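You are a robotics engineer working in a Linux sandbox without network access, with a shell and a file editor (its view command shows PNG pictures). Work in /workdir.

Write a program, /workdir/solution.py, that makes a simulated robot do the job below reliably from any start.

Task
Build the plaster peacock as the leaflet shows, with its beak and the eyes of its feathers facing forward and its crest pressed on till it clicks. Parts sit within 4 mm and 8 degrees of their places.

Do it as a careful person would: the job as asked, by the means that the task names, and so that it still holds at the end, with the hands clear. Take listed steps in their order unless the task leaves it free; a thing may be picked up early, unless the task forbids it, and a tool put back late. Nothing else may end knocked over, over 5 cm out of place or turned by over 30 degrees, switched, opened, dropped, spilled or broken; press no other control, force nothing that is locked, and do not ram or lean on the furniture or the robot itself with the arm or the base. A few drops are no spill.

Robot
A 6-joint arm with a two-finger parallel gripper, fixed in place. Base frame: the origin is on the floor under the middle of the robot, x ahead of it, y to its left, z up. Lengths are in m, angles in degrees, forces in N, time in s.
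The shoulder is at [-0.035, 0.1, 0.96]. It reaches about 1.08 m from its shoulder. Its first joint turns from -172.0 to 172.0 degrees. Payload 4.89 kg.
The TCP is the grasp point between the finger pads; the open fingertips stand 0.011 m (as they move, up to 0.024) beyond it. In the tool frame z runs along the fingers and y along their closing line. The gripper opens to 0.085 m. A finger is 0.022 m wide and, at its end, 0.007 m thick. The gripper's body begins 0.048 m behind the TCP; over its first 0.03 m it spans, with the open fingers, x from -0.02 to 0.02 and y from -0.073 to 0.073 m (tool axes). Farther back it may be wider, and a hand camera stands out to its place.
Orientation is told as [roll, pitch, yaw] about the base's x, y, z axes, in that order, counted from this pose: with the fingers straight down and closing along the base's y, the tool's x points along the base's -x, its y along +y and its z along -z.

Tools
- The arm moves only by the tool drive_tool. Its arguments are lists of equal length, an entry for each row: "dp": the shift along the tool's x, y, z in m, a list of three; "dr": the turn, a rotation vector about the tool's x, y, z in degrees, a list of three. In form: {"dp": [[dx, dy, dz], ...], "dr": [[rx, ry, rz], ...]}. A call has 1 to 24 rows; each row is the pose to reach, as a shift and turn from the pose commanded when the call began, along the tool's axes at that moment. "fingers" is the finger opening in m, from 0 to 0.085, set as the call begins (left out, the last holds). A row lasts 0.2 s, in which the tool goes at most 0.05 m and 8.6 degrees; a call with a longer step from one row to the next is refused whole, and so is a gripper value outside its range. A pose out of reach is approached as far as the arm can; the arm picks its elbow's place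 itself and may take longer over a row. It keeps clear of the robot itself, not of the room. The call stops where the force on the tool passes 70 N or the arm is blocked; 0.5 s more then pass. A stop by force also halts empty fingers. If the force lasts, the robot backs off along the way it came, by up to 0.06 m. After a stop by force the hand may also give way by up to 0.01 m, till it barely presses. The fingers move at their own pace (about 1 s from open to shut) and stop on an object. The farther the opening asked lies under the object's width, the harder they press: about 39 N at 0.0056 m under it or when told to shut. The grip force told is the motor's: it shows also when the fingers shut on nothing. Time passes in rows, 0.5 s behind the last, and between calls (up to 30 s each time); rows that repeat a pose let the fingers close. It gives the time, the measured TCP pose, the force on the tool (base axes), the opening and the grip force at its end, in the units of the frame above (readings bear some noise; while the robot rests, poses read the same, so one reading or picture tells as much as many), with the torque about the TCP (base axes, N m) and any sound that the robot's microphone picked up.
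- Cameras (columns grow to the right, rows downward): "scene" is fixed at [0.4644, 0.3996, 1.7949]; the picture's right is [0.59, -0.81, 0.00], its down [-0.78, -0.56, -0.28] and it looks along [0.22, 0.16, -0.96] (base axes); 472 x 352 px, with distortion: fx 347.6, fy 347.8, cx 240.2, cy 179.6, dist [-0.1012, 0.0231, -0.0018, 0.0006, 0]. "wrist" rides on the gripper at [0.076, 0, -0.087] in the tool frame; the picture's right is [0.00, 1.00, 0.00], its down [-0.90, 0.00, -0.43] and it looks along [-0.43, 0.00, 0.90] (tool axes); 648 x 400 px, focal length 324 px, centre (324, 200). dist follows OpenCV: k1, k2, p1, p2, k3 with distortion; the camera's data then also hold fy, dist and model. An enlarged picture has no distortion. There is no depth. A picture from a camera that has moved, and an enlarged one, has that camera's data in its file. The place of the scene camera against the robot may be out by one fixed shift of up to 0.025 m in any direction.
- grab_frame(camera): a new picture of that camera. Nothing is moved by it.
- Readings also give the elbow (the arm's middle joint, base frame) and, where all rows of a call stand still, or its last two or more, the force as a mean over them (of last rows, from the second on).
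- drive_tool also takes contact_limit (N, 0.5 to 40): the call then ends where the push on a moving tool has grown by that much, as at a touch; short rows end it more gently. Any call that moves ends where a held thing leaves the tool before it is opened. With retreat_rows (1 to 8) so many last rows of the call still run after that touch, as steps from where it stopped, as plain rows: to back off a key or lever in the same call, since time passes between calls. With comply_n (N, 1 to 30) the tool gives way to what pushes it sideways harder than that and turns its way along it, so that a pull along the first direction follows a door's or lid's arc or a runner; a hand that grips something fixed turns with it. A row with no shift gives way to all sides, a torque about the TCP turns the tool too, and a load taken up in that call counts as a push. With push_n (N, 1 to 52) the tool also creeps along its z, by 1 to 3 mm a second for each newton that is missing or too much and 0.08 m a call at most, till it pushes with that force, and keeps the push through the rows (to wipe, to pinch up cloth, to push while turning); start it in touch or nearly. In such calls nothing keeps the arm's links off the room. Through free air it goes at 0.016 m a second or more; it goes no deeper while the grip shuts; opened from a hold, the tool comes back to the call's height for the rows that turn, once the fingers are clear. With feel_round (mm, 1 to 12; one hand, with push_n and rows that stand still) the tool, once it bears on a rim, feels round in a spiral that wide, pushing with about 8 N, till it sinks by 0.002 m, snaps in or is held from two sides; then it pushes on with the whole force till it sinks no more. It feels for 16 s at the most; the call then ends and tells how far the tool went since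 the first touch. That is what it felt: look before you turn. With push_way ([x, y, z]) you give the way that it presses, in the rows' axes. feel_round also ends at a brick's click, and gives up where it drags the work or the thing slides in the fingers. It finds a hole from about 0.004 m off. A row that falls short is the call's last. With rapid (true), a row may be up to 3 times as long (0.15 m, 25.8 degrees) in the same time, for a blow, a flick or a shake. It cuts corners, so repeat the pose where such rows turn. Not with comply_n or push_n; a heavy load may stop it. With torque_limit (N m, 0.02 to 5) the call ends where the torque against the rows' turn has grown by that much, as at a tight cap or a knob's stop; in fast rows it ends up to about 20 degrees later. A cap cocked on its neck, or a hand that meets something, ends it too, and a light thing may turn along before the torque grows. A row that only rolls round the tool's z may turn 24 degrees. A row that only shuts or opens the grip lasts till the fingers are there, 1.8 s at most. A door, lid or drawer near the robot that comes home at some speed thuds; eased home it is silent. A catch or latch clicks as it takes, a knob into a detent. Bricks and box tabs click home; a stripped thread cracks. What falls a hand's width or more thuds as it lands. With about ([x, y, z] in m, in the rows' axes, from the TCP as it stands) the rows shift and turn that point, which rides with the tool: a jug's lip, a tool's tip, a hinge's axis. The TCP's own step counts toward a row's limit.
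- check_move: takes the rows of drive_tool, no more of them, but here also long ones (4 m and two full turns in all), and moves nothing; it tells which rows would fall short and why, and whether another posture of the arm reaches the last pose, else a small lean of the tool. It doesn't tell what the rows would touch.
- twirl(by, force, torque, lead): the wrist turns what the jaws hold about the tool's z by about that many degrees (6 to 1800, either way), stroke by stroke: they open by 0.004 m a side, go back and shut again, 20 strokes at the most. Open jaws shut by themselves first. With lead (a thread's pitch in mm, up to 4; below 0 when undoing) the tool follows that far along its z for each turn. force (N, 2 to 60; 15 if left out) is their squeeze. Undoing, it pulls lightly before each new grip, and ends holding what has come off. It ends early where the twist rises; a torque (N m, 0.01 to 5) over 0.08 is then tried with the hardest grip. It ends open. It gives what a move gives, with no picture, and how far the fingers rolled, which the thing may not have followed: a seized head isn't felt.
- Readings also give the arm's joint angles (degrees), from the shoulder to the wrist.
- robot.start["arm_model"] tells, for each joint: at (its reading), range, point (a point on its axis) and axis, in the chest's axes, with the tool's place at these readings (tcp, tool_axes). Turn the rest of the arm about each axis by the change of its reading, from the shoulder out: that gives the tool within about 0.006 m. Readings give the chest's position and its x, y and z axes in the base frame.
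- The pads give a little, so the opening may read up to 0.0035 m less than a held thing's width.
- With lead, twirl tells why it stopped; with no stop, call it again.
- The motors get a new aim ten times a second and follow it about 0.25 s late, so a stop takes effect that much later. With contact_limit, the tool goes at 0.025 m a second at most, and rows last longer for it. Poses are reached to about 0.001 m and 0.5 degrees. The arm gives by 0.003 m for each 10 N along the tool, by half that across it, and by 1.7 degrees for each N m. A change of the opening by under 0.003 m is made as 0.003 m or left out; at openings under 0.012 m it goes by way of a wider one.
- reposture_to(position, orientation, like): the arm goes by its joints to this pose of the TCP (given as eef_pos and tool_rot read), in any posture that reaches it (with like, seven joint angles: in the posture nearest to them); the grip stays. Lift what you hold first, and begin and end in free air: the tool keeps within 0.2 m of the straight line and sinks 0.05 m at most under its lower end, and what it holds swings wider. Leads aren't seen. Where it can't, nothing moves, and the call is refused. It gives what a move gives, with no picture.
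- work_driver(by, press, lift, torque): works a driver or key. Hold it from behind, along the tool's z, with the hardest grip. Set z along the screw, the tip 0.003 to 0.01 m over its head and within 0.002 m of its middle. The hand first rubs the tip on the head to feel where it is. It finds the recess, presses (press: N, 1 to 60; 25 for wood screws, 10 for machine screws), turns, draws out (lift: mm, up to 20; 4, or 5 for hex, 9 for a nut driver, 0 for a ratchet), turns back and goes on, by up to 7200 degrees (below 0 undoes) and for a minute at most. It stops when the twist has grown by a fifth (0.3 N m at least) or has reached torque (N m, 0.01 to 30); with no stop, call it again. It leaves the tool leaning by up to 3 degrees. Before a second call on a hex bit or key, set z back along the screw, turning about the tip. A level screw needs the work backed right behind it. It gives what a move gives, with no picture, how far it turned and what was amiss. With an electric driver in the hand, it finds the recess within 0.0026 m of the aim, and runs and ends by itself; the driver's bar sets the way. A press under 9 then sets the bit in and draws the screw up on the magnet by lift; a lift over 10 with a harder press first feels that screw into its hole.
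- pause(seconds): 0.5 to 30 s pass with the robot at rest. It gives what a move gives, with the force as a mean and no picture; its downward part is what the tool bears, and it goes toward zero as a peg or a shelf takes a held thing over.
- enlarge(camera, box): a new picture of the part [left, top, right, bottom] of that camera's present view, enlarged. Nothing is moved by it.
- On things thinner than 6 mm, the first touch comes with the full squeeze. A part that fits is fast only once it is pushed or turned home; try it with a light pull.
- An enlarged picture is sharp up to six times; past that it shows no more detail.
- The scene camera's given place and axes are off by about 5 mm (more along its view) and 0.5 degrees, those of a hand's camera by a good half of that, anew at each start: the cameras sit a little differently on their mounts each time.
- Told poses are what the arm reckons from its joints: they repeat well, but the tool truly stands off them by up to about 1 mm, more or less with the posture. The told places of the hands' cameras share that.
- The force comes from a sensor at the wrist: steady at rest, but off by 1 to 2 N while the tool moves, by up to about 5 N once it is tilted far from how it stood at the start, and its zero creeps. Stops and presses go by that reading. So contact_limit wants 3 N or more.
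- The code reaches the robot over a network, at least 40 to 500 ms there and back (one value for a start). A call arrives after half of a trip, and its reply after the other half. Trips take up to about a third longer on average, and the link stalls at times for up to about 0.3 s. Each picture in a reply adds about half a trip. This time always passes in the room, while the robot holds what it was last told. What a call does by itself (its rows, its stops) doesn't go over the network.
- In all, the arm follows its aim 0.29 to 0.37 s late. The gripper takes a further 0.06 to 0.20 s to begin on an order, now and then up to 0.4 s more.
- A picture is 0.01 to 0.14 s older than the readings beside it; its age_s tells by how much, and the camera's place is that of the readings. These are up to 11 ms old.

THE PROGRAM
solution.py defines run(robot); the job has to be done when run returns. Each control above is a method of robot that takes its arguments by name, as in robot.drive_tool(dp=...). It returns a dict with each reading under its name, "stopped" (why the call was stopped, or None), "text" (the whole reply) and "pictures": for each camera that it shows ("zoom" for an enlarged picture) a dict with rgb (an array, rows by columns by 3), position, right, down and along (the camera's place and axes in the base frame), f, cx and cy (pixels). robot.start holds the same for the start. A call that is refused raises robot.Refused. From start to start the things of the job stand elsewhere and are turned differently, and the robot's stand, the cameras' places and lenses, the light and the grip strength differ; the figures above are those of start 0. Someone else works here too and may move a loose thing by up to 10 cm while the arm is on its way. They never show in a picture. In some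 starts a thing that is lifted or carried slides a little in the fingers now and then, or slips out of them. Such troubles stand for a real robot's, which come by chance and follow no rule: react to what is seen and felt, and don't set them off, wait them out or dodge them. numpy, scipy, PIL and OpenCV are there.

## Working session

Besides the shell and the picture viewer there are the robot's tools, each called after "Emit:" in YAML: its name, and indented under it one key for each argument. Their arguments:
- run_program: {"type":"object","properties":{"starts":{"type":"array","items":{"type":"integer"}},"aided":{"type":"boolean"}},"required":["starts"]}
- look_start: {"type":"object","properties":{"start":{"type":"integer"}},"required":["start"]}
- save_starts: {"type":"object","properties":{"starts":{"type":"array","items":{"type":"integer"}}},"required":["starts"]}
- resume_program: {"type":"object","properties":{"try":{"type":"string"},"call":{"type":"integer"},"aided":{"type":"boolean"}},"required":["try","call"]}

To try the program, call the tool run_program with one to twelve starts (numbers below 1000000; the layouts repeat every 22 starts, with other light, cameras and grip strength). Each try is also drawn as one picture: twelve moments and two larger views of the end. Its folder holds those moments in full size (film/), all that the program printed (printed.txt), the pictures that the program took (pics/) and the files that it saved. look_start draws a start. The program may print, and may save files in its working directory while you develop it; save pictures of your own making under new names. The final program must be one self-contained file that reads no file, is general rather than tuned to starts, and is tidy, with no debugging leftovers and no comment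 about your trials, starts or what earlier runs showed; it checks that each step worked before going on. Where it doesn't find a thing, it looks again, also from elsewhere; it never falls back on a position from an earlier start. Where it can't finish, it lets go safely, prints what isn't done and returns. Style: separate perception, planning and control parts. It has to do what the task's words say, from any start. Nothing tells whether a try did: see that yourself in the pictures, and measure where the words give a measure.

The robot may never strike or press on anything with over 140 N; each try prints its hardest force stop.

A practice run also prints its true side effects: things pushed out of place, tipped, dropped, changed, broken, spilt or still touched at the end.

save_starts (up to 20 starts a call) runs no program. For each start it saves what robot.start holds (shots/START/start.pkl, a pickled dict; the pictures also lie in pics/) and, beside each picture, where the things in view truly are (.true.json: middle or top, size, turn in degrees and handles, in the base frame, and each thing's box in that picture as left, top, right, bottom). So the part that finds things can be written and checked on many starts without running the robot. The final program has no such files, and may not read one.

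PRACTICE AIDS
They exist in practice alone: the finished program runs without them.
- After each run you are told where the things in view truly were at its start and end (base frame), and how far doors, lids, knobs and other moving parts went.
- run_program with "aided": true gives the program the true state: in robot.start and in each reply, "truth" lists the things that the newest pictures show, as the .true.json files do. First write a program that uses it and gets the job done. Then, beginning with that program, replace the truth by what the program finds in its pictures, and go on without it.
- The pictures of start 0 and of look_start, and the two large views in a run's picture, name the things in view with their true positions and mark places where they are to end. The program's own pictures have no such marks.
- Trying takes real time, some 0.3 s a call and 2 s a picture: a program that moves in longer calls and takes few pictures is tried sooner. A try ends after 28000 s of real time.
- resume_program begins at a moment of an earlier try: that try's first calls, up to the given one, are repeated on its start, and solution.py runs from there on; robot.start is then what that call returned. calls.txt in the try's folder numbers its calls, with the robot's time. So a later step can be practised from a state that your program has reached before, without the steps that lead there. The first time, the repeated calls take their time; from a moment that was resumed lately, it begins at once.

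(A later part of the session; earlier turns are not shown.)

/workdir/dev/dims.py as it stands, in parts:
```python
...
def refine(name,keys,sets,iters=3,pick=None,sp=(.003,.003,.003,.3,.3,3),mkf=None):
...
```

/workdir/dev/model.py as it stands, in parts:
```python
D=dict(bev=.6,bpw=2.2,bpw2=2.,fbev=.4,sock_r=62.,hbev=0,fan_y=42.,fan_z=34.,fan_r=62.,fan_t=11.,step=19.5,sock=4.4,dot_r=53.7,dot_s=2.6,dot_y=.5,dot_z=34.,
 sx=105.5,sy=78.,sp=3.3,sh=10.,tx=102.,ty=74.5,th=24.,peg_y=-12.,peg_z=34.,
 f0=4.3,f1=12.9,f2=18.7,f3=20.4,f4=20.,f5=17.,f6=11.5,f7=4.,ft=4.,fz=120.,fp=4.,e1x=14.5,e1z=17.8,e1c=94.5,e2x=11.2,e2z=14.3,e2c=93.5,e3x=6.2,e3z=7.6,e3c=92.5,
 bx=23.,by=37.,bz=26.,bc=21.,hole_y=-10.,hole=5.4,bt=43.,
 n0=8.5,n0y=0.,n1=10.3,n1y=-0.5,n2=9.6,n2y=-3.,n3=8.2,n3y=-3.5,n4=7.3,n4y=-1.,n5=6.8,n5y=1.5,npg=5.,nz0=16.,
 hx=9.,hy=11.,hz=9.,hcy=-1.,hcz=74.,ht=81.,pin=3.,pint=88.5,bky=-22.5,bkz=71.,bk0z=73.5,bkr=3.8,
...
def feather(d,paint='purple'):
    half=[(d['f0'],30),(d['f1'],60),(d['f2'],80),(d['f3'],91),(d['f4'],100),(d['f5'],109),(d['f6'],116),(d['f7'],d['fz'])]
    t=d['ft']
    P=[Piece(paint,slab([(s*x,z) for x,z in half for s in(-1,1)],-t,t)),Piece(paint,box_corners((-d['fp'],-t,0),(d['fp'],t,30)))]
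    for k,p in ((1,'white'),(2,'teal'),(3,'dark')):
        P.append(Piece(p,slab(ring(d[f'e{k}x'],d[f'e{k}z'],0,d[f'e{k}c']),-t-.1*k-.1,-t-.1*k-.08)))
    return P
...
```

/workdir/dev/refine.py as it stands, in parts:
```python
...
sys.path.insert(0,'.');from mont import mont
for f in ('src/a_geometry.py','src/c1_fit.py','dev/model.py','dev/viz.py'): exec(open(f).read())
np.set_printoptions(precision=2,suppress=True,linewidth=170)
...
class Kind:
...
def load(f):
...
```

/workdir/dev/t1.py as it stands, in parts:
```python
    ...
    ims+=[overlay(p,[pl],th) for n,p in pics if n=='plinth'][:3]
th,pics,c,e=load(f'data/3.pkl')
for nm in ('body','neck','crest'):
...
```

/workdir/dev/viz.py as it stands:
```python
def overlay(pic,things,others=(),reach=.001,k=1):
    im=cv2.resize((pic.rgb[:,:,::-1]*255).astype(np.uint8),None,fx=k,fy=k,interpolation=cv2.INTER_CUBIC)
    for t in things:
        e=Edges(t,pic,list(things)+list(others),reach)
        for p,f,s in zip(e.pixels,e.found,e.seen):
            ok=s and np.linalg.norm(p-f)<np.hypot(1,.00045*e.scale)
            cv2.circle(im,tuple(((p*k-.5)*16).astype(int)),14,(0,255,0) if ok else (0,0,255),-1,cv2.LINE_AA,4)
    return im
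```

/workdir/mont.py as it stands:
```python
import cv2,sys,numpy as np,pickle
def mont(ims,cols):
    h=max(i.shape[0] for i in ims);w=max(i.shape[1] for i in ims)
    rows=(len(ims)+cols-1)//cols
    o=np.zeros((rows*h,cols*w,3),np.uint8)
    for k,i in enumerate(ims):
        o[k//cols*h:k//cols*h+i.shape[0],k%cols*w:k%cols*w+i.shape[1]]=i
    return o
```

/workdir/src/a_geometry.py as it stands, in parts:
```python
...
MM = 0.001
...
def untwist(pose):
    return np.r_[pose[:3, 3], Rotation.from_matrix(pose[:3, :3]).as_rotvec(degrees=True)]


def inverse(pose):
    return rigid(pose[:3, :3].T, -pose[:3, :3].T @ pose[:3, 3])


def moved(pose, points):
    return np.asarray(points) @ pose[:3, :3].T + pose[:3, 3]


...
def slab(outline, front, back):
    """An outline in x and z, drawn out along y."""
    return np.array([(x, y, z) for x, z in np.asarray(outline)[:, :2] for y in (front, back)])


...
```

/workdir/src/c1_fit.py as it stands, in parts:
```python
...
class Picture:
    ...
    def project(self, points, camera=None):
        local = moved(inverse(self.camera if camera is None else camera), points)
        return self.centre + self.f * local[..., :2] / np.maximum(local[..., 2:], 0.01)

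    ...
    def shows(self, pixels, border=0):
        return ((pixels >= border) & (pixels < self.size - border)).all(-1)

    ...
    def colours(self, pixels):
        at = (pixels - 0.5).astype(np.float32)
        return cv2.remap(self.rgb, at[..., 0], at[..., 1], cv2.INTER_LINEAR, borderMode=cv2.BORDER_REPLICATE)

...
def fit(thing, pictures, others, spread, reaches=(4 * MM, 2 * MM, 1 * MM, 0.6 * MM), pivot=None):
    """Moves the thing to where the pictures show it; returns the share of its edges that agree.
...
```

View /workdir/start0/pics/000_scene.png

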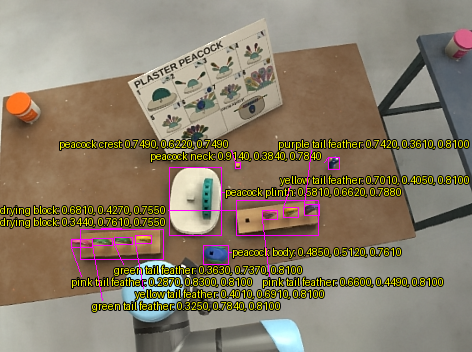

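```bash
cd /workdir; python -c "
import pickle,cv2,numpy as np
from mont import mont
ims=[]
for s in (0,8,14):
    T,log=pickle.load(open(f'data/{s}.pkl','rb'))
    ims+=[np.asarray(l[3]['rgb'])[:,:,::-1] for l in log if l[0]=='over']
cv2.imwrite('m0.png',mont(ims,3))
print(pickle.load(open('dev/D.pkl','rb')))
"; ls runs/006_start3 runs/007_start3 shots/0 shots/0/*; cat shots/0/pics/*scene*.true.json | head -60
```

```text
{'bev': 0.807921336484576, 'bpw': 2.037847684188168, 'bpw2': 2.0139304887914498, 'fbev': 0.4, 'sock_r': 62.0, 'hbev': 0, 'fan_y': 42.0, 'fan_z': 34.0, 'fan_r': 62.0, 'fan_t': 10.776481380790164, 'step': 19.851806365770614, 'sock': 4.2870868439058825, 'dot_r': 53.99337740693901, 'dot_s': 2.7539130987009175, 'dot_y': 0.5396822824963373, 'dot_z': 34.38085708885863, 'sx': 105.5, 'sy': 78.0, 'sp': 3.3, 'sh': 10.0, 'tx': 102.0, 'ty': 74.5, 'th': 24.0, 'peg_y': -12.0, 'peg_z': 34.0, 'f0': 4.3, 'f1': 12.9, 'f2': 18.7, 'f3': 20.4, 'f4': 20.0, 'f5': 17.0, 'f6': 11.5, 'f7': 4.0, 'ft': 4.0, 'fz': 120.0, 'fp': 4.0, 'e1x': 14.5, 'e1z': 17.8, 'e1c': 94.5, 'e2x': 11.2, 'e2z': 14.3, 'e2c': 93.5, 'e3x': 6.2, 'e3z': 7.6, 'e3c': 92.5, 'bx': 24.706778997107893, 'by': 36.68579771240722, 'bz': 27.34561807143025, 'bc': 20.215752924951218, 'hole_y': -10.985959014282834, 'hole': 5.368452734328084, 'bt': 43.0, 'n0': 9.261698233594656, 'n0y': 0.04904102210725818, 'n1': 10.60939872780629, 'n1y': -0.21114827572354986, 'n2': 9.55055514735222, 'n2y': -3.105147649663581, 'n3': 8.060987695593495, 'n3y': -2.9828885828880116, 'n4': 7.100620267453095, 'n4y': -0.4431163487407739, 'n5': 6.747559748507471, 'n5y': 2.296415510962028, 'npg': 4.830833547768617, 'nz0': 17.60293680804482, 'hx': 8.830507526434372, 'hy': 11.335323359253335, 'hz': 9.51631929078471, 'hcy': -0.9493356520041166, 'hcz':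 74.21359238447543, 'ht': 81.15680709620125, 'pin': 3.007999368758921, 'pint': 88.5, 'bky': -22.4808390596284, 'bkz': 70.81903974000605, 'bk0z': 73.31053359869539, 'bkr': 3.7497853799567777, 'c0': 6.912192296382391, 'c1': 8.95696575010899, 'c2': 7.088894450819276, 'cz0': 7.7392142383836555, 'cz1': 15.927851884449732, 'cz2': 19.0, 'ksock': 4.8}
shots/0/start.pkl

runs/006_start3:
calls.txt
film
film.png
log.pkl
pics
printed.txt
solution.py

runs/007_start3:
calls.txt
film
film.png
pics
printed.txt
solution.py

shots/0:
pics
start.pkl

shots/0/pics:
000_scene.json
000_scene.png
000_scene.true.json
000_wrist.json
000_wrist.png
000_wrist.true.json
{"time_s": 0.0, "things": [{"name": "peacock plinth", "centre": [0.581, 0.662, 0.788], "size": [0.211, 0.156, 0.096], "yaw": -147.0, "tilt": 0, "foot_top_z": [0.74, 0.836], "box": [169, 167, 221, 235]}, {"name": "peacock body", "centre": [0.485, 0.512, 0.761], "size": [0.05, 0.074, 0.043], "yaw": -152.0, "tilt": 0, "foot_top_z": [0.74, 0.783], "box": [203, 245, 228, 264]}, {"name": "peacock neck", "centre": [0.914, 0.384, 0.784], "size": [0.021, 0.033, 0.089], "yaw": -160.0, "tilt": 0, "foot_top_z": [0.74, 0.829], "box": [328, 157, 339, 169]}, {"name": "green tail feather", "centre": [0.363, 0.737, 0.81], "size": [0.041, 0.008, 0.12], "yaw": -51.0, "tilt": 0, "foot_top_z": [0.75, 0.87], "box": [114, 237, 132, 244]}, {"name": "yellow tail feather", "centre": [0.701, 0.405, 0.81], "size": [0.041, 0.008, 0.12], "yaw": -47.0, "tilt": 0, "foot_top_z": [0.75, 0.87], "box": [283, 207, 298, 217]}, {"name": "pink tail feather", "centre": [0.287, 0.83, 0.81], "size": [0.041, 0.008, 0.12], "yaw": -51.0, "tilt": 0, "foot_top_z": [0.75, 0.87], "box": [71, 239, 92, 247]}, {"name": "purple tail feather", "centre": [0.742, 0.361, 0.81], "size": [0.041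, 0.008, 0.12], "yaw": -47.0, "tilt": 0, "foot_top_z": [0.75, 0.87], "box": [304, 204, 319, 215]}, {"name": "pink tail feather", "centre": [0.66, 0.449, 0.81], "size": [0.041, 0.008, 0.12], "yaw": -47.0, "tilt": 0, "foot_top_z": [0.75, 0.87], "box": [262, 210, 277, 219]}, {"name": "yellow tail feather", "centre": [0.401, 0.691, 0.81], "size": [0.041, 0.008, 0.12], "yaw": -51.0, "tilt": 0, "foot_top_z": [0.75, 0.87], "box": [135, 235, 151, 243]}, {"name": "green tail feather", "centre": [0.325, 0.784, 0.81], "size": [0.041, 0.008, 0.12], "yaw": -51.0, "tilt": 0, "foot_top_z": [0.75, 0.87], "box": [92, 238, 112, 245]}, {"name": "peacock crest", "centre": [0.749, 0.622, 0.749], "size": [0.019, 0.019, 0.019], "yaw": 162.0, "tilt": 0, "foot_top_z": [0.74, 0.759], "box": [235, 162, 240, 168]}, {"name": "drying block", "centre": [0.344, 0.761, 0.755], "size": [0.24, 0.07, 0.03], "yaw": -51.0, "tilt": 0, "foot_top_z": [0.74, 0.77], "box": [80, 229, 163, 259]}, {"name": "drying block", "centre": [0.681, 0.427, 0.755], "size": [0.24, 0.07, 0.03], "yaw": -47.0, "tilt": 0, "foot_top_z": [0.74, 0.77], "box": [236, 200, 318, 235]}]}
```

View /workdir/m0.png

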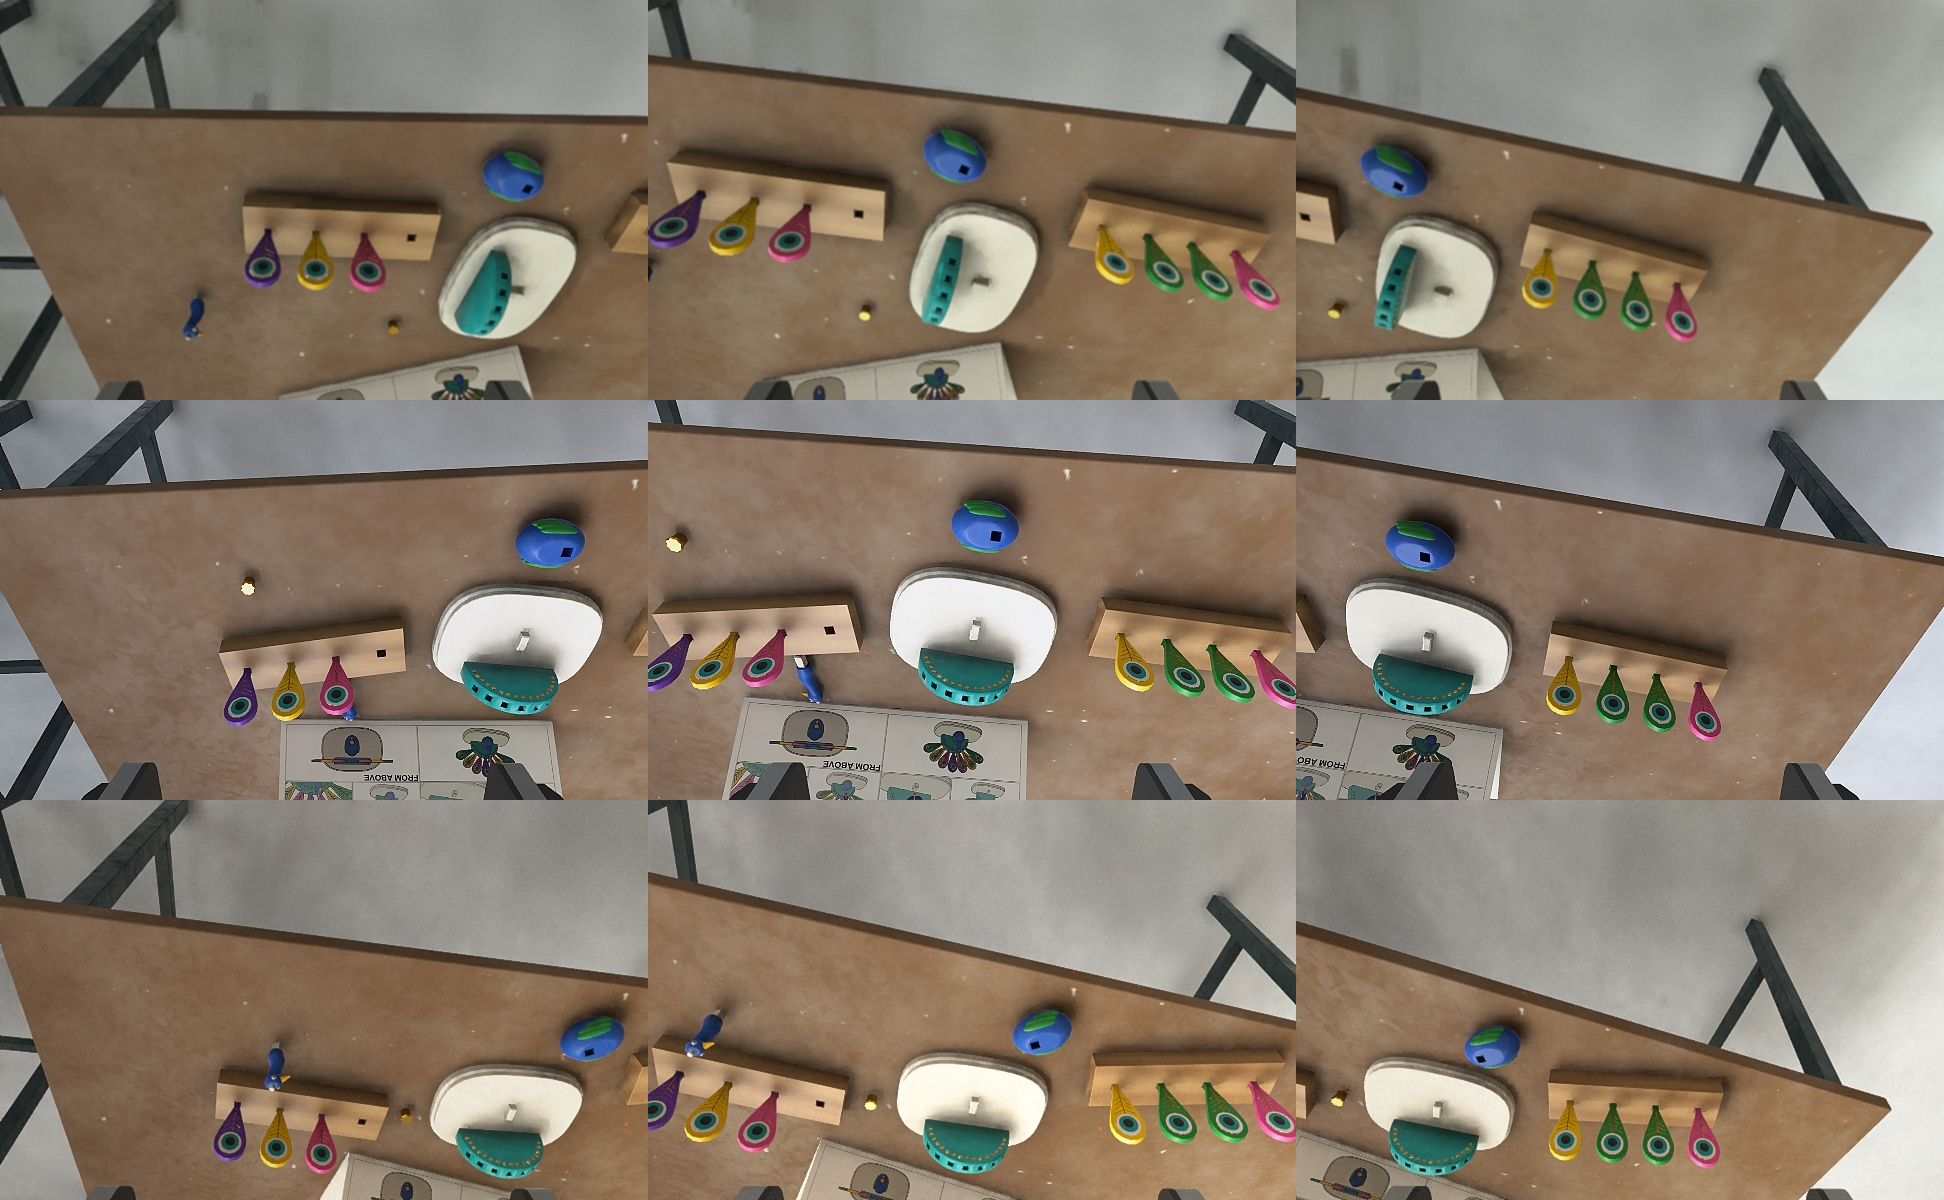

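```bash
cd /workdir; sed -n '/^def run/,$p' runs/006_start3/solution.py; head -c 3000 runs/006_start3/printed.txt; python - <<'E'
import json,glob,numpy as np
for s in range(24):
    f=f'shots/{s}/pics/000_scene.true.json'
    try: T=json.load(open(f))['things']
    except: continue
    o=[]
    for t in T:
        n=t['name'].split()[-1]
        if n in('plinth','body','neck','crest'):
            c=t['centre'];az=np.degrees(np.arctan2(c[1],c[0]-.06))
            o.append('%s r%.2f az%.0f rel%.0f%s'%(n,np.hypot(c[0]-.06,c[1]),az,(t['yaw']-az+90+180)%360-180,' LY' if t['tilt']>5 else ''))
    print(s,' | '.join(o))
E
```

```text
def run(robot):
    a=Arm(robot)
    log=[]
    def shot(box,cam='wrist'):
        z=robot.enlarge(camera=cam,box=[int(b) for b in box])['pictures']['zoom']; log.append((a.r['eef_pos'],a.r['tool_rot'],z))
    sc=robot.start['pictures']['scene']
    a.go([0.33,0.45,1.05],Rz(45)@R0)
    for f,R in ((0.085,Rz(45)@Rx(75)@R0),(0.02,Rz(45)@Rx(75)@R0),(0.02,Rz(45)@Rx(75)@Rz(90)@R0),(0.085,Rz(45)@Rx(75)@Rz(90)@R0)):
        a.go([0.35,0.47,1.05],R,fingers=f); a.r=robot.pause(seconds=1)
        u,v=proj(sc,a.p-0.08*a.R[:,2]); shot([u-80,v-60,u+80,v+60],'scene')
    a.go([0.35,0.47,1.05],Rz(45)@R0,fingers=0.04)
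    # turn the plinth
    fan=np.array([0.4902,0.6306,0.822])
    R=Rz(-45.3)@R0
    a.go(fan+[0,0,0.1],R); print(short(a.go(fan,R)))
    print(short(a.go(fan,R,fingers=0.0)))
    print(short(robot.pause(seconds=0.5)))
    print(short(a.go(fan+[0,0,0.002],R)))
    print(short(a.go(fan+[0,0,0.005],R)))
    c=np.array([0.46,0.601,0.827])
    for k in range(1,4):
        Q=Rz(20*k); print(short(a.go(c+Q@(fan+[0,0,.005]-c)+np.array([-0.015,0.02,0])*k,Q@R,step=0.01,turn=4)))
    print(short(a.go(a.p-[0,0,0.005])))
    print(short(a.go(a.p,fingers=0.04)))
    a.go(a.p+[0,0,0.15])
    # pull a feather
    R=Rz(-37)@R0; p=np.array([0.703,0.510,0.852])
    a.go(p+[0,0,0.1],R,fingers=0.03); a.go(p); print(short(a.go(p,fingers=0)))
    print(short(a.go(p+[0,0,0.01],step=0.003)))
    print(short(a.go(p+[0,0,0.06],step=0.01)))
    a.r=robot.pause(seconds=0.5)
    shot([0,0,648,400]); shot([270,150,378,217]); shot([270,215,378,282]); shot([270,280,378,347])
    a.go([0.55,0.4,1.0],Rz(-37)@Rx(-70)@R0); a.r=robot.pause(seconds=0.5)
    u,v=proj(sc,a.p+0.07*a.R[:,2]); shot([u-39,v-29,u+39,v+29],'scene')
    a.go([0.55,0.4,1.0],Rz(-37)@Rx(-70)@Rz(180)@R0); a.r=robot.pause(seconds=0.5)
    u,v=proj(sc,a.p+0.07*a.R[:,2]); shot([u-39,v-29,u+39,v+29],'scene')
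    pickle.dump(log,open('log.pkl','wb'))
{'stopped': None, 'clock': 26.6, 'eef_pos': [0.4907, 0.6304, 0.8223], 'tool_rot': [0.1, 0.0, -45.2], 'force': [0.3, 0.0, 0.4], 'ft_torque': [-0.03, 0.02, 0.03], 'gripper_width': 0.0403, 'finger_force': 0.1}
{'stopped': None, 'clock': 27.9, 'eef_pos': [0.4902, 0.6299, 0.8222], 'tool_rot': [0.0, 0.0, -45.2], 'force': [-2.4, -3.0, 1.8], 'mean force': [-0.85, -1.3, 0.94], 'ft_torque': [-0.06, 0.04, 0.0], 'gripper_width': 0.0218, 'finger_force': 26.5}
{'stopped': None, 'clock': 29.0, 'eef_pos': [0.4902, 0.6299, 0.8222], 'tool_rot': [0.0, 0.0, -45.1], 'force': [-1.1, -1.7, 0.2], 'mean force': [-1.79, -2.35, 0.95], 'ft_torque': [-0.04, 0.06, 0.03], 'gripper_width': 0.0218, 'finger_force': 26.3}
{'stopped': None, 'clock': 29.9, 'eef_pos': [0.4904, 0.6302, 0.8222], 'tool_rot': [-0.1, 0.0, -45.1], 'force': [-1.1, -1.5, -5.6], 'ft_torque': [0.06, -0.1, -0.03], 'gripper_width': 0.0218, 'finger_force': 26.8}
{'stopped': None, 'clock': 30.9, 'eef_pos': [0.4905, 0.6305, 0.8245], 'tool_rot': [0.5, 0.0, -45.2], 'force': [0.5, -0.1, -8.1], 'ft_torque': [0.19, -0.12, 0.01], 'gripper_width': 0.0218, 'finger_force': 26.4}
{'stopped': None, 'clock': 32.8, 'eef_pos': [0.4635, 0.6593, 0.8273], 'tool_rot': [0.0, 0.2, -25.7], 'force': [0.2, -0.1, -8.0], 'ft_torque': [0.23, -0.12, 0.0], 'gripper_width': 0.0218, 'finger_force': 26.7}
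{'stopped': None, 'clock': 34.8, 'eef_pos': [0.4346, 0.683, 0.8264], 'tool_rot': [0.0, 0.4, -5.4], 'force': [0.4, -0.5, -7.9], 'ft_torque': [0.33, 0.01, 0.0], 'gripper_width': 0.0218, 'finger_force': 27.2}
{'stopped': None, 'clock': 36.5, 'eef_pos': [0.4047, 0.7021, 0.8271], 'tool_rot': [0.2, 0.0, 14.5], 'force': [0.3, 0.2, -7.9], 'ft_torque': [0.24, 0.1, -0.01], 'gripper_width': 0.0218, 'finger_force': 26.6}
{'stopped': None, 'clock': 37.4, 'eef_pos': [0.4045, 0.7019, 0.8227], 'tool_rot': [-0.3, 0.1, 14.4], 'force': [0.0, 0.2, -6.2], 'ft_torque': [0.1, 0.14, -0.02], 'gripper_width': 0.0218, 'finger_force': 26.6}
{'stopped': None, 'clock': 38.8, 'eef_pos': [0.4046, 0.7019, 0.8221], 'tool_rot': [-0.3, 0.0, 14.9], 'force': [0.3, 0.1, 0.2], 'mean force': [0.14, 0.08, -1.02], 'ft_torque': [-0.04, 0.04, 0.02], 'gripper_width': 0.0396, 'finger_force': 0.1}
{'stopped': None, 'clock': 45.7, 'eef_pos': [0.7035, 0.5098, 0.8519], 'tool_rot': [-0.1, -0.2, -37.0], 'force': [0.2, 0.3, 0.3], 'mean force': [0.27, 0.19, 0.44], 'ft_torque': [-0.03, 0.01, 0.0], 'gripper_width': 0.0081, 'finger_force': 27.0}
{'stopped': None, 'clock': 47.2, 'eef_pos': [0.7035, 0.5095, 0.8622], 'tool_rot': [-0.1, -0.2, -37.0], 'force': [0.2, 0.4, -0.3], 'ft_torque': [-0.08, 0.03, -0.03], 'gripper_width': 0.0081, 'finger_force': 27.0}
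{'stopped': None, 'clock': 49.0, 'eef_pos': [0.7034, 0.5097, 0.9119], 'tool_rot': [-0.1, -0.2, -37.0], 'force': [0.1, -0.3, -0.4], 'ft_torque': [0.04, -0.01, 0.01], 'gripper_width': 0.0081, 'finger_force': 26.6}
0 plinth r0.84 az52 rel-109 | body r0.67 az50 rel-112 | neck r0.94 az24 rel-94 | crest r0.93 az42 rel-150
1 plinth r0.79 az53 rel92 | body r0.72 az73 rel-2 | neck r0.59 az55 rel-31 | crest r0.69 az44 rel114
2 plinth r0.84 az55 rel-20 | body r0.71 az71 rel-144 | neck r0.70 az36 rel-125 | crest r0.67 az54 rel-11
3 plinth r0.72 az56 rel-11 | body r0.57 az49 rel-72 | neck r0.64 az36 rel-29 | crest r0.64 az42 rel-66
4 plinth r0.72 az56 rel77 | body r0.77 az77 rel-78 | neck r0.54 az46 rel130 | crest r0.64 az74 rel81
5 plinth r0.83 az54 rel-101 | body r0.97 az75 rel-66 | neck r0.73 az29 rel26 | crest r0.67 az40 rel17
6 plinth r0.68 az52 rel-8 | body r0.78 az76 rel-48 | neck r0.71 az39 rel77 | crest r0.84 az22 rel158
7 plinth r0.86 az48 rel-3 | body r0.73 az52 rel74 | neck r0.95 az57 rel108 | crest r0.74 az43 rel-97
8 plinth r0.77 az48 rel-12 | body r0.63 az50 rel-99 | neck r0.88 az33 rel-154 LY | crest r0.73 az21 rel-35
9 plinth r0.80 az55 rel-104 | body r0.97 az68 rel-73 | neck r0.63 az51 rel-61 | crest r0.63 az43 rel-121
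10 plinth r0.76 az52 rel-99 | body r0.57 az51 rel4 | neck r0.84 az24 rel-12 | crest r0.74 az37 rel32
11 plinth r0.68 az50 rel92 | body r0.86 az44 rel-54 | neck r0.87 az31 rel-102 | crest r0.68 az39 rel-78
12 plinth r0.84 az55 rel47 | body r0.97 az66 rel52 | neck r0.90 az33 rel-52 | crest r0.67 az55 rel34
13 plinth r0.74 az53 rel90 | body r0.70 az75 rel33 | neck r0.74 az21 rel-41 | crest r0.98 az31 rel-139
14 plinth r0.89 az58 rel-11 | body r0.77 az65 rel103 | neck r0.81 az36 rel-56 | crest r0.90 az49 rel33
15 plinth r0.74 az52 rel108 | body r0.68 az36 rel41 | neck r0.60 az33 rel-27 | crest r0.63 az25 rel-20
16 plinth r0.78 az52 rel93 | body r0.75 az75 rel-150 | neck r0.89 az31 rel95 | crest r0.61 az42 rel-27
17 plinth r0.74 az48 rel75 | body r0.73 az72 rel48 | neck r0.87 az37 rel-16 | crest r0.65 az29 rel-131
18 plinth r0.85 az54 rel-8 | body r0.70 az63 rel103 | neck r0.69 az51 rel-71 | crest r0.67 az38 rel34
19 plinth r0.76 az42 rel-79 | body r0.58 az39 rel54 | neck r0.54 az52 rel41 | crest r0.89 az35 rel14
20 plinth r0.81 az54 rel88 | body r0.96 az62 rel-143 | neck r0.65 az47 rel-117 | crest r0.75 az29 rel-152
21 plinth r0.74 az58 rel-117 | body r0.77 az82 rel-90 | neck r0.74 az21 rel19 | crest r0.60 az41 rel49
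22 plinth r0.84 az52 rel-109 | body r0.67 az50 rel-112 | neck r0.94 az24 rel-94 | crest r0.93 az42 rel-150
23 plinth r0.79 az53 rel92 | body r0.72 az73 rel-2 | neck r0.59 az55 rel-31 | crest r0.69 az44 rel114
```

View /workdir/s_feather.png

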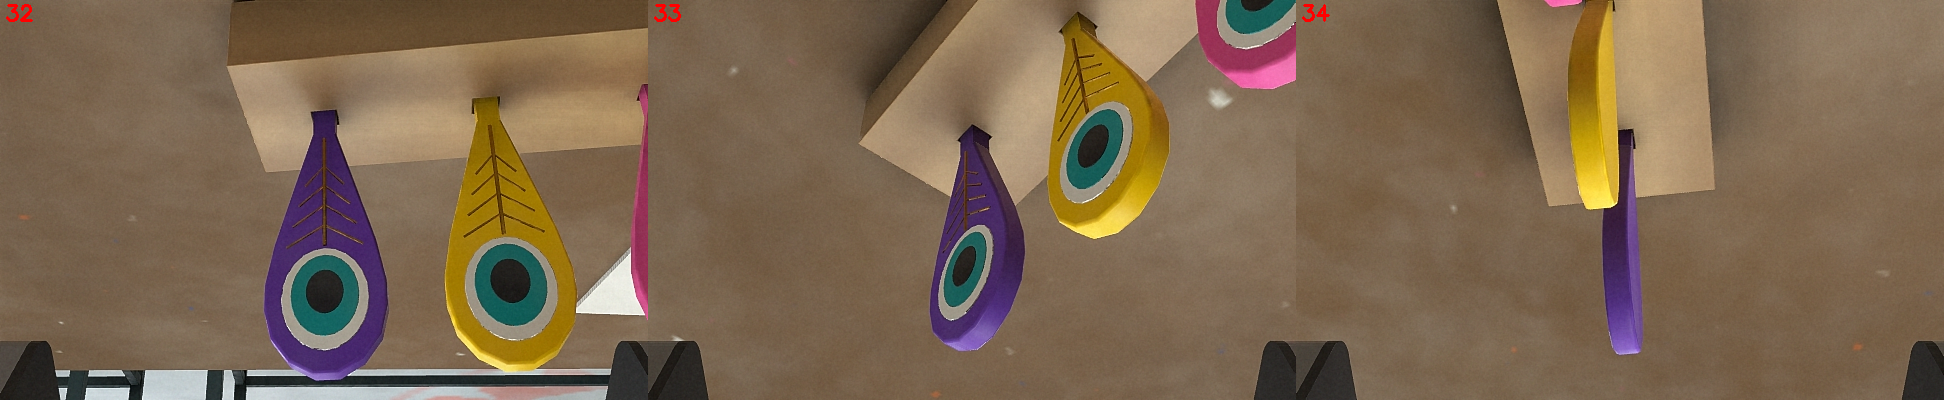

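```bash
cd /workdir; cat dev/dims.py; python -c "
import pickle,cv2,numpy as np
from mont import mont
log=pickle.load(open('runs/006_start3/log.pkl','rb'))
cv2.imwrite('m0.png',mont([np.asarray(l[2]['rgb'])[:,:,::-1] for l in log[4:]],3))
"
```

```text
__name__='x';exec(open('dev/refine.py').read())
def sdist(poly,q):
    a=poly;b=np.roll(poly,-1,0);t=unit(b-a+1e-12);n=t[:,::-1]*[1,-1]
    return ((q[:,None]-a[None])*n[None]).sum(2).max(1)
def refine(name,keys,sets,iters=3,pick=None,sp=(.003,.003,.003,.3,.3,3),mkf=None):
    mkf=mkf or (lambda d:mk(name,d))
    for it in range(iters):
        K=mkf(D);obs=[]
        for t,pics,th in sets:
            t.kind=K;q=fit(t,pics,th,sp)
            for p in pics:
                rows=[]
                for i,pc in enumerate(K.pieces):
                    if not pc.traced: continue
                    st=[x.traced for x in K.pieces]
                    for x in K.pieces: x.traced=x is pc
                    e=Edges(t,p,th,.0012)
                    for x,s in zip(K.pieces,st): x.traced=s
                    if e.seen.any(): rows.append((i,e.found[e.seen],e.scale))
                obs.append((t,p,rows))
        def res(K,poses):
            out=[]
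            for t,p,rows in obs:
                for i,q,sc in rows:
                    fl=p.project(moved(poses[id(t)],K.pieces[i].points)); h=fl[cv2.convexHull(fl.astype(np.float32),returnPoints=False).ravel()]
                    out.append(sdist(h,q)/sc*1e3)
            return np.concatenate(out)
        poses={id(t):t.pose for t,_,_ in sets}
        own=np.concatenate([[id(t)]*len(q) for t,p,rows in obs for i,q,sc in rows])
        r0=res(K,poses);J=[]
        for k in keys:
            d=dict(D);d[k]+=.05;J.append((res(mkf(d),poses)-r0)/.05)
        pri=[.3]*len(keys)
        for a in range(6):
            st=np.zeros(6);st[a]=sp[a]*.02
            dr=(res(K,{i:p@twist(st) for i,p in poses.items()})-r0)/.02
            for i in poses: J.append(dr*(own==i));pri.append(1.)
        J=np.array(J).T;w=1/(1+(r0/.3)**2)
        H=J.T@(J*w[:,None])+np.diag(pri)*1;x=-np.linalg.solve(H,J.T@(w*r0))
        for k,v in zip(keys,x): D[k]+=float(np.clip(v,-1,1))
        print(name,it,'median',np.median(abs(r0)).round(3),'q',round(q,2),{k:round(D[k],2) for k in keys} if it==iters-1 else '')
if sys.argv[1]=='a':
  for rnd in range(2):
    L=[load(f) for f in sorted(glob.glob('data/*.pkl'))]
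    def sets(nm,tag=None): return [(t,[p for n,p in pics if n==(tag or nm)],th) for th,pics,c,e in L for t in th if t.name==nm]
    refine('plinth',['fan_t','bev','step','sock','dot_r','dot_s','dot_y','dot_z'],sets('plinth'),sp=(.003,.003,.003,.01,.01,3))
    print('plinth offset',np.mean([e for _,_,_,e in L],0)*1e3)
  refine('body',['bx','by','bz','bc','bpw','bpw2','hole_y','hole'],sets('body'),6,sp=(.003,.003,.001,.01,.01,3))
  refine('neck','n0 n0y n1 n1y n2 n2y n3 n3y n4 n4y n5 n5y npg nz0 hx hy hz hcy hcz ht pin bky bkz bk0z bkr'.split(),sets('neck'),4,sp=(.003,.003,.001,.01,.01,3))
  refine('crest','c0 c1 c2 cz0 cz1'.split(),sets('crest'),3,sp=(.003,.003,.001,.01,.01,.01))
  pickle.dump(D,open('dev/D.pkl','wb'))
```

View /workdir/m0.png

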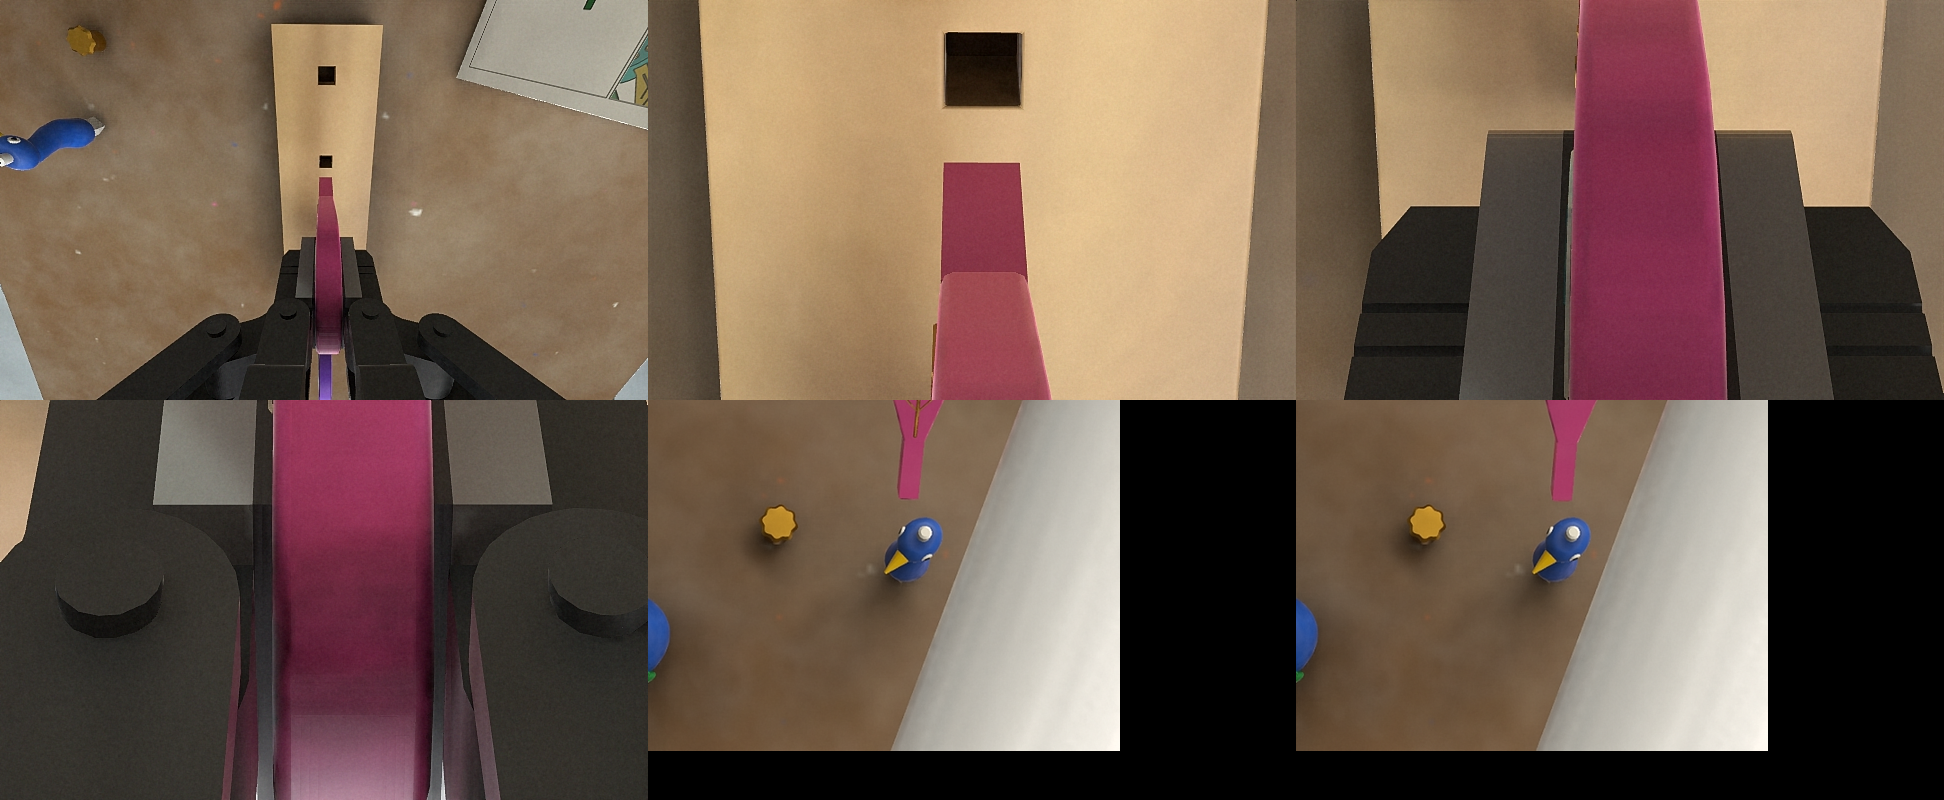

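```bash
cd /workdir; cat > dev/t2.py <<'E'
__name__='x';exec(open('dev/refine.py').read())
th,pics,c,e=load('data/3.pkl')
fp=[p for n,p in pics if n=='feather']
ims=[]
for t in th:
    if t.name in('purple','yellow') and fp[0].shows(fp[0].project(moved(t.pose,[0,0,.06]))):
        p0=t.pose;q=fit(t,fp,th,[.003,.003,.0005,1,1,2]);print(t.name,untwist(inverse(p0)@t.pose)*([1e3]*3+[1]*3),q)
        X,Z=np.meshgrid(np.arange(-26,26,.125)+.0625,np.arange(125,15,-.125)-.0625)
        P=moved(t.pose,np.stack([X,X*0-4,Z],-1)*MM)
        im=(fp[0].colours(fp[0].project(P))[:,:,::-1]*255).astype(np.uint8).copy()
        for z in range(20,125,5): cv2.line(im,(0,(125-z)*8),(416 if z%10==0 else 10,(125-z)*8),(255,255,255),1); cv2.putText(im,str(z),(0,(125-z)*8),0,.4,(255,255,255))
        for x in range(-20,21,10): cv2.line(im,((26+x)*8,0),((26+x)*8,880),(255,255,255),1)
        ims.append(im)
cv2.imwrite('m0.png',mont(ims,2))
E
python dev/t2.py
```

```text
purple [-0.29  0.66 -0.01 -0.03  0.47 -0.94] 0.8076923076923077
```

View /workdir/m0.png

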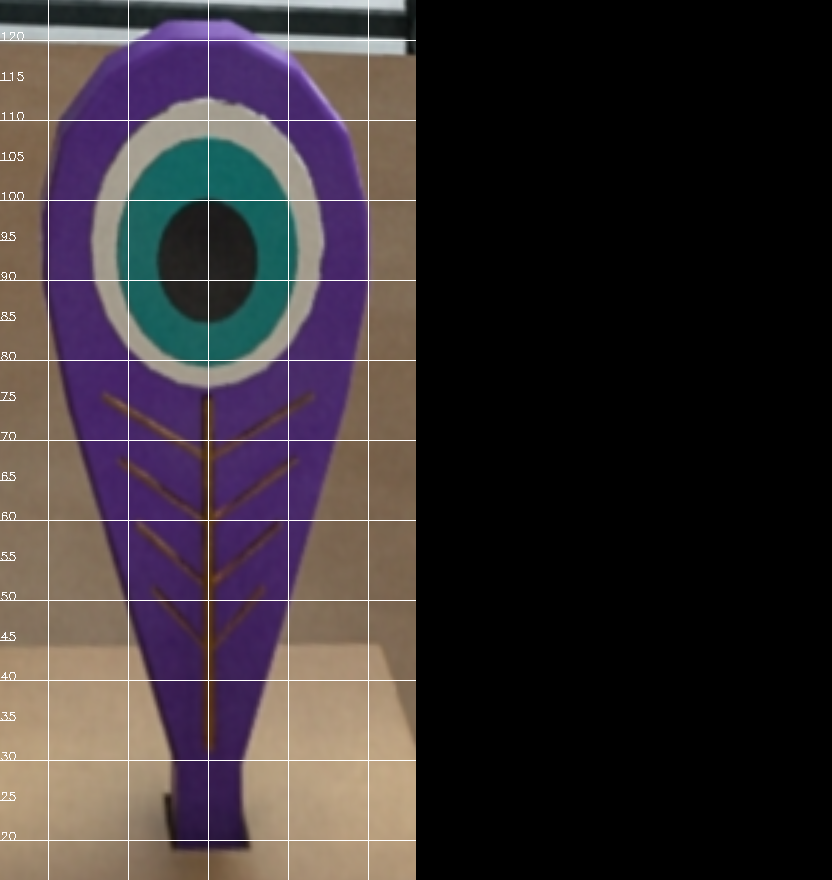

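```bash
cd /workdir; python - <<'E'
s=open('dev/model.py').read()
s=s.replace("half=[(d['f0'],30),(d['f1'],60),(d['f2'],80),(d['f3'],91),(d['f4'],100),(d['f5'],109),(d['f6'],116),(d['f7'],d['fz'])]","half=[(d['f0'],30),(d['f1'],74),(d['f2'],82),(d['f3'],90),(d['f4'],98),(d['f5'],108),(d['f6'],116),(d['f7'],d['fz'])]")
s=s.replace("slab([(s*x,z) for x,z in half for s in(-1,1)],-t,t)),","np.r_[slab([(s*x,z) for x,z in half for s in(-1,1)],-t+d['fbev'],t-d['fbev']),slab([(s*(x-d['fbev']),z-d['fbev']*(z>100)) for x,z in half for s in(-1,1)],-t,t)]),")
s=s.replace("-t-.1*k-.1,-t-.1*k-.08","-t-d[f'e{k}y']-.02,-t-d[f'e{k}y']")
s=s.replace("D=dict(","D=dict(e1y=.3,e2y=.4,e3y=.5,")
open('dev/model.py','w').write(s)
E
cat > dev/t2.py <<'E'
import sys;sys.argv=['x','b']
exec(open('dev/dims.py').read())
D.update(f1=17,f2=18.8,f3=20.2,f4=20.3,f5=17.8,f6=11.5,f7=3.5)
th,pics,c,e=load('data/3.pkl')
fp=[p for n,p in pics if n=='feather']
for nm in ('purple','yellow'):
  S=[(t,fp,th) for t in th if t.name==nm and fp[1].shows(fp[1].project(moved(t.pose,[0,0,.09])))]
  print(len(S))
  refine(nm,'f0 f1 f2 f3 f4 f5 f6 f7 fz ft fbev fp e1x e1z e1c e2x e2z e2c e3x e3z e3c e1y e2y e3y'.split(),S,4,sp=(.003,.003,.0002,1,1,2),mkf=lambda d:Kind(feather(d,nm)))
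  print(S[0][0].pose[2,3])
E
python dev/t2.py
```

```text
1
purple 0 median 0.111 q 0.83 
purple 1 median 0.049 q 0.83 
purple 2 median 0.046 q 0.83 
purple 3 median 0.044 q 0.84 {'f0': 4.63, 'f1': 17.51, 'f2': 19.09, 'f3': 20.41, 'f4': 20.15, 'f5': 17.69, 'f6': 11.73, 'f7': 3.63, 'fz': 120.13, 'ft': 4.02, 'fbev': 0.81, 'fp': 4.05, 'e1x': 14.46, 'e1z': 18.05, 'e1c': 94.73, 'e2x': 11.38, 'e2z': 14.35, 'e2c': 93.58, 'e3x': 6.28, 'e3z': 7.73, 'e3c': 92.59, 'e1y': 0.43, 'e2y': 0.48, 'e3y': 0.69}
0.7501077143767765
0Traceback (most recent call last):
  File "/workdir/dev/t2.py", line 9, in <module>
    refine(nm,'f0 f1 f2 f3 f4 f5 f6 f7 fz ft fbev fp e1x e1z e1c e2x e2z e2c e3x e3z e3c e1y e2y e3y'.split(),S,4,sp=(.003,.003,.0002,1,1,2),mkf=lambda d:Kind(feather(d,nm)))
    ~~~~~~^^^^^^^^^^^^^^^^^^^^^^^^^^^^^^^^^^^^^^^^^^^^^^^^^^^^^^^^^^^^^^^^^^^^^^^^^^^^^^^^^^^^^^^^^^^^^^^^^^^^^^^^^^^^^^^^^^^^^^^^^^^^^^^^^^^^^^^^^^^^^^^^^^^^^^^^^^^^^^^^^^^^
  File "<string>", line 29, in refine
ValueError: need at least one array to concatenate
```

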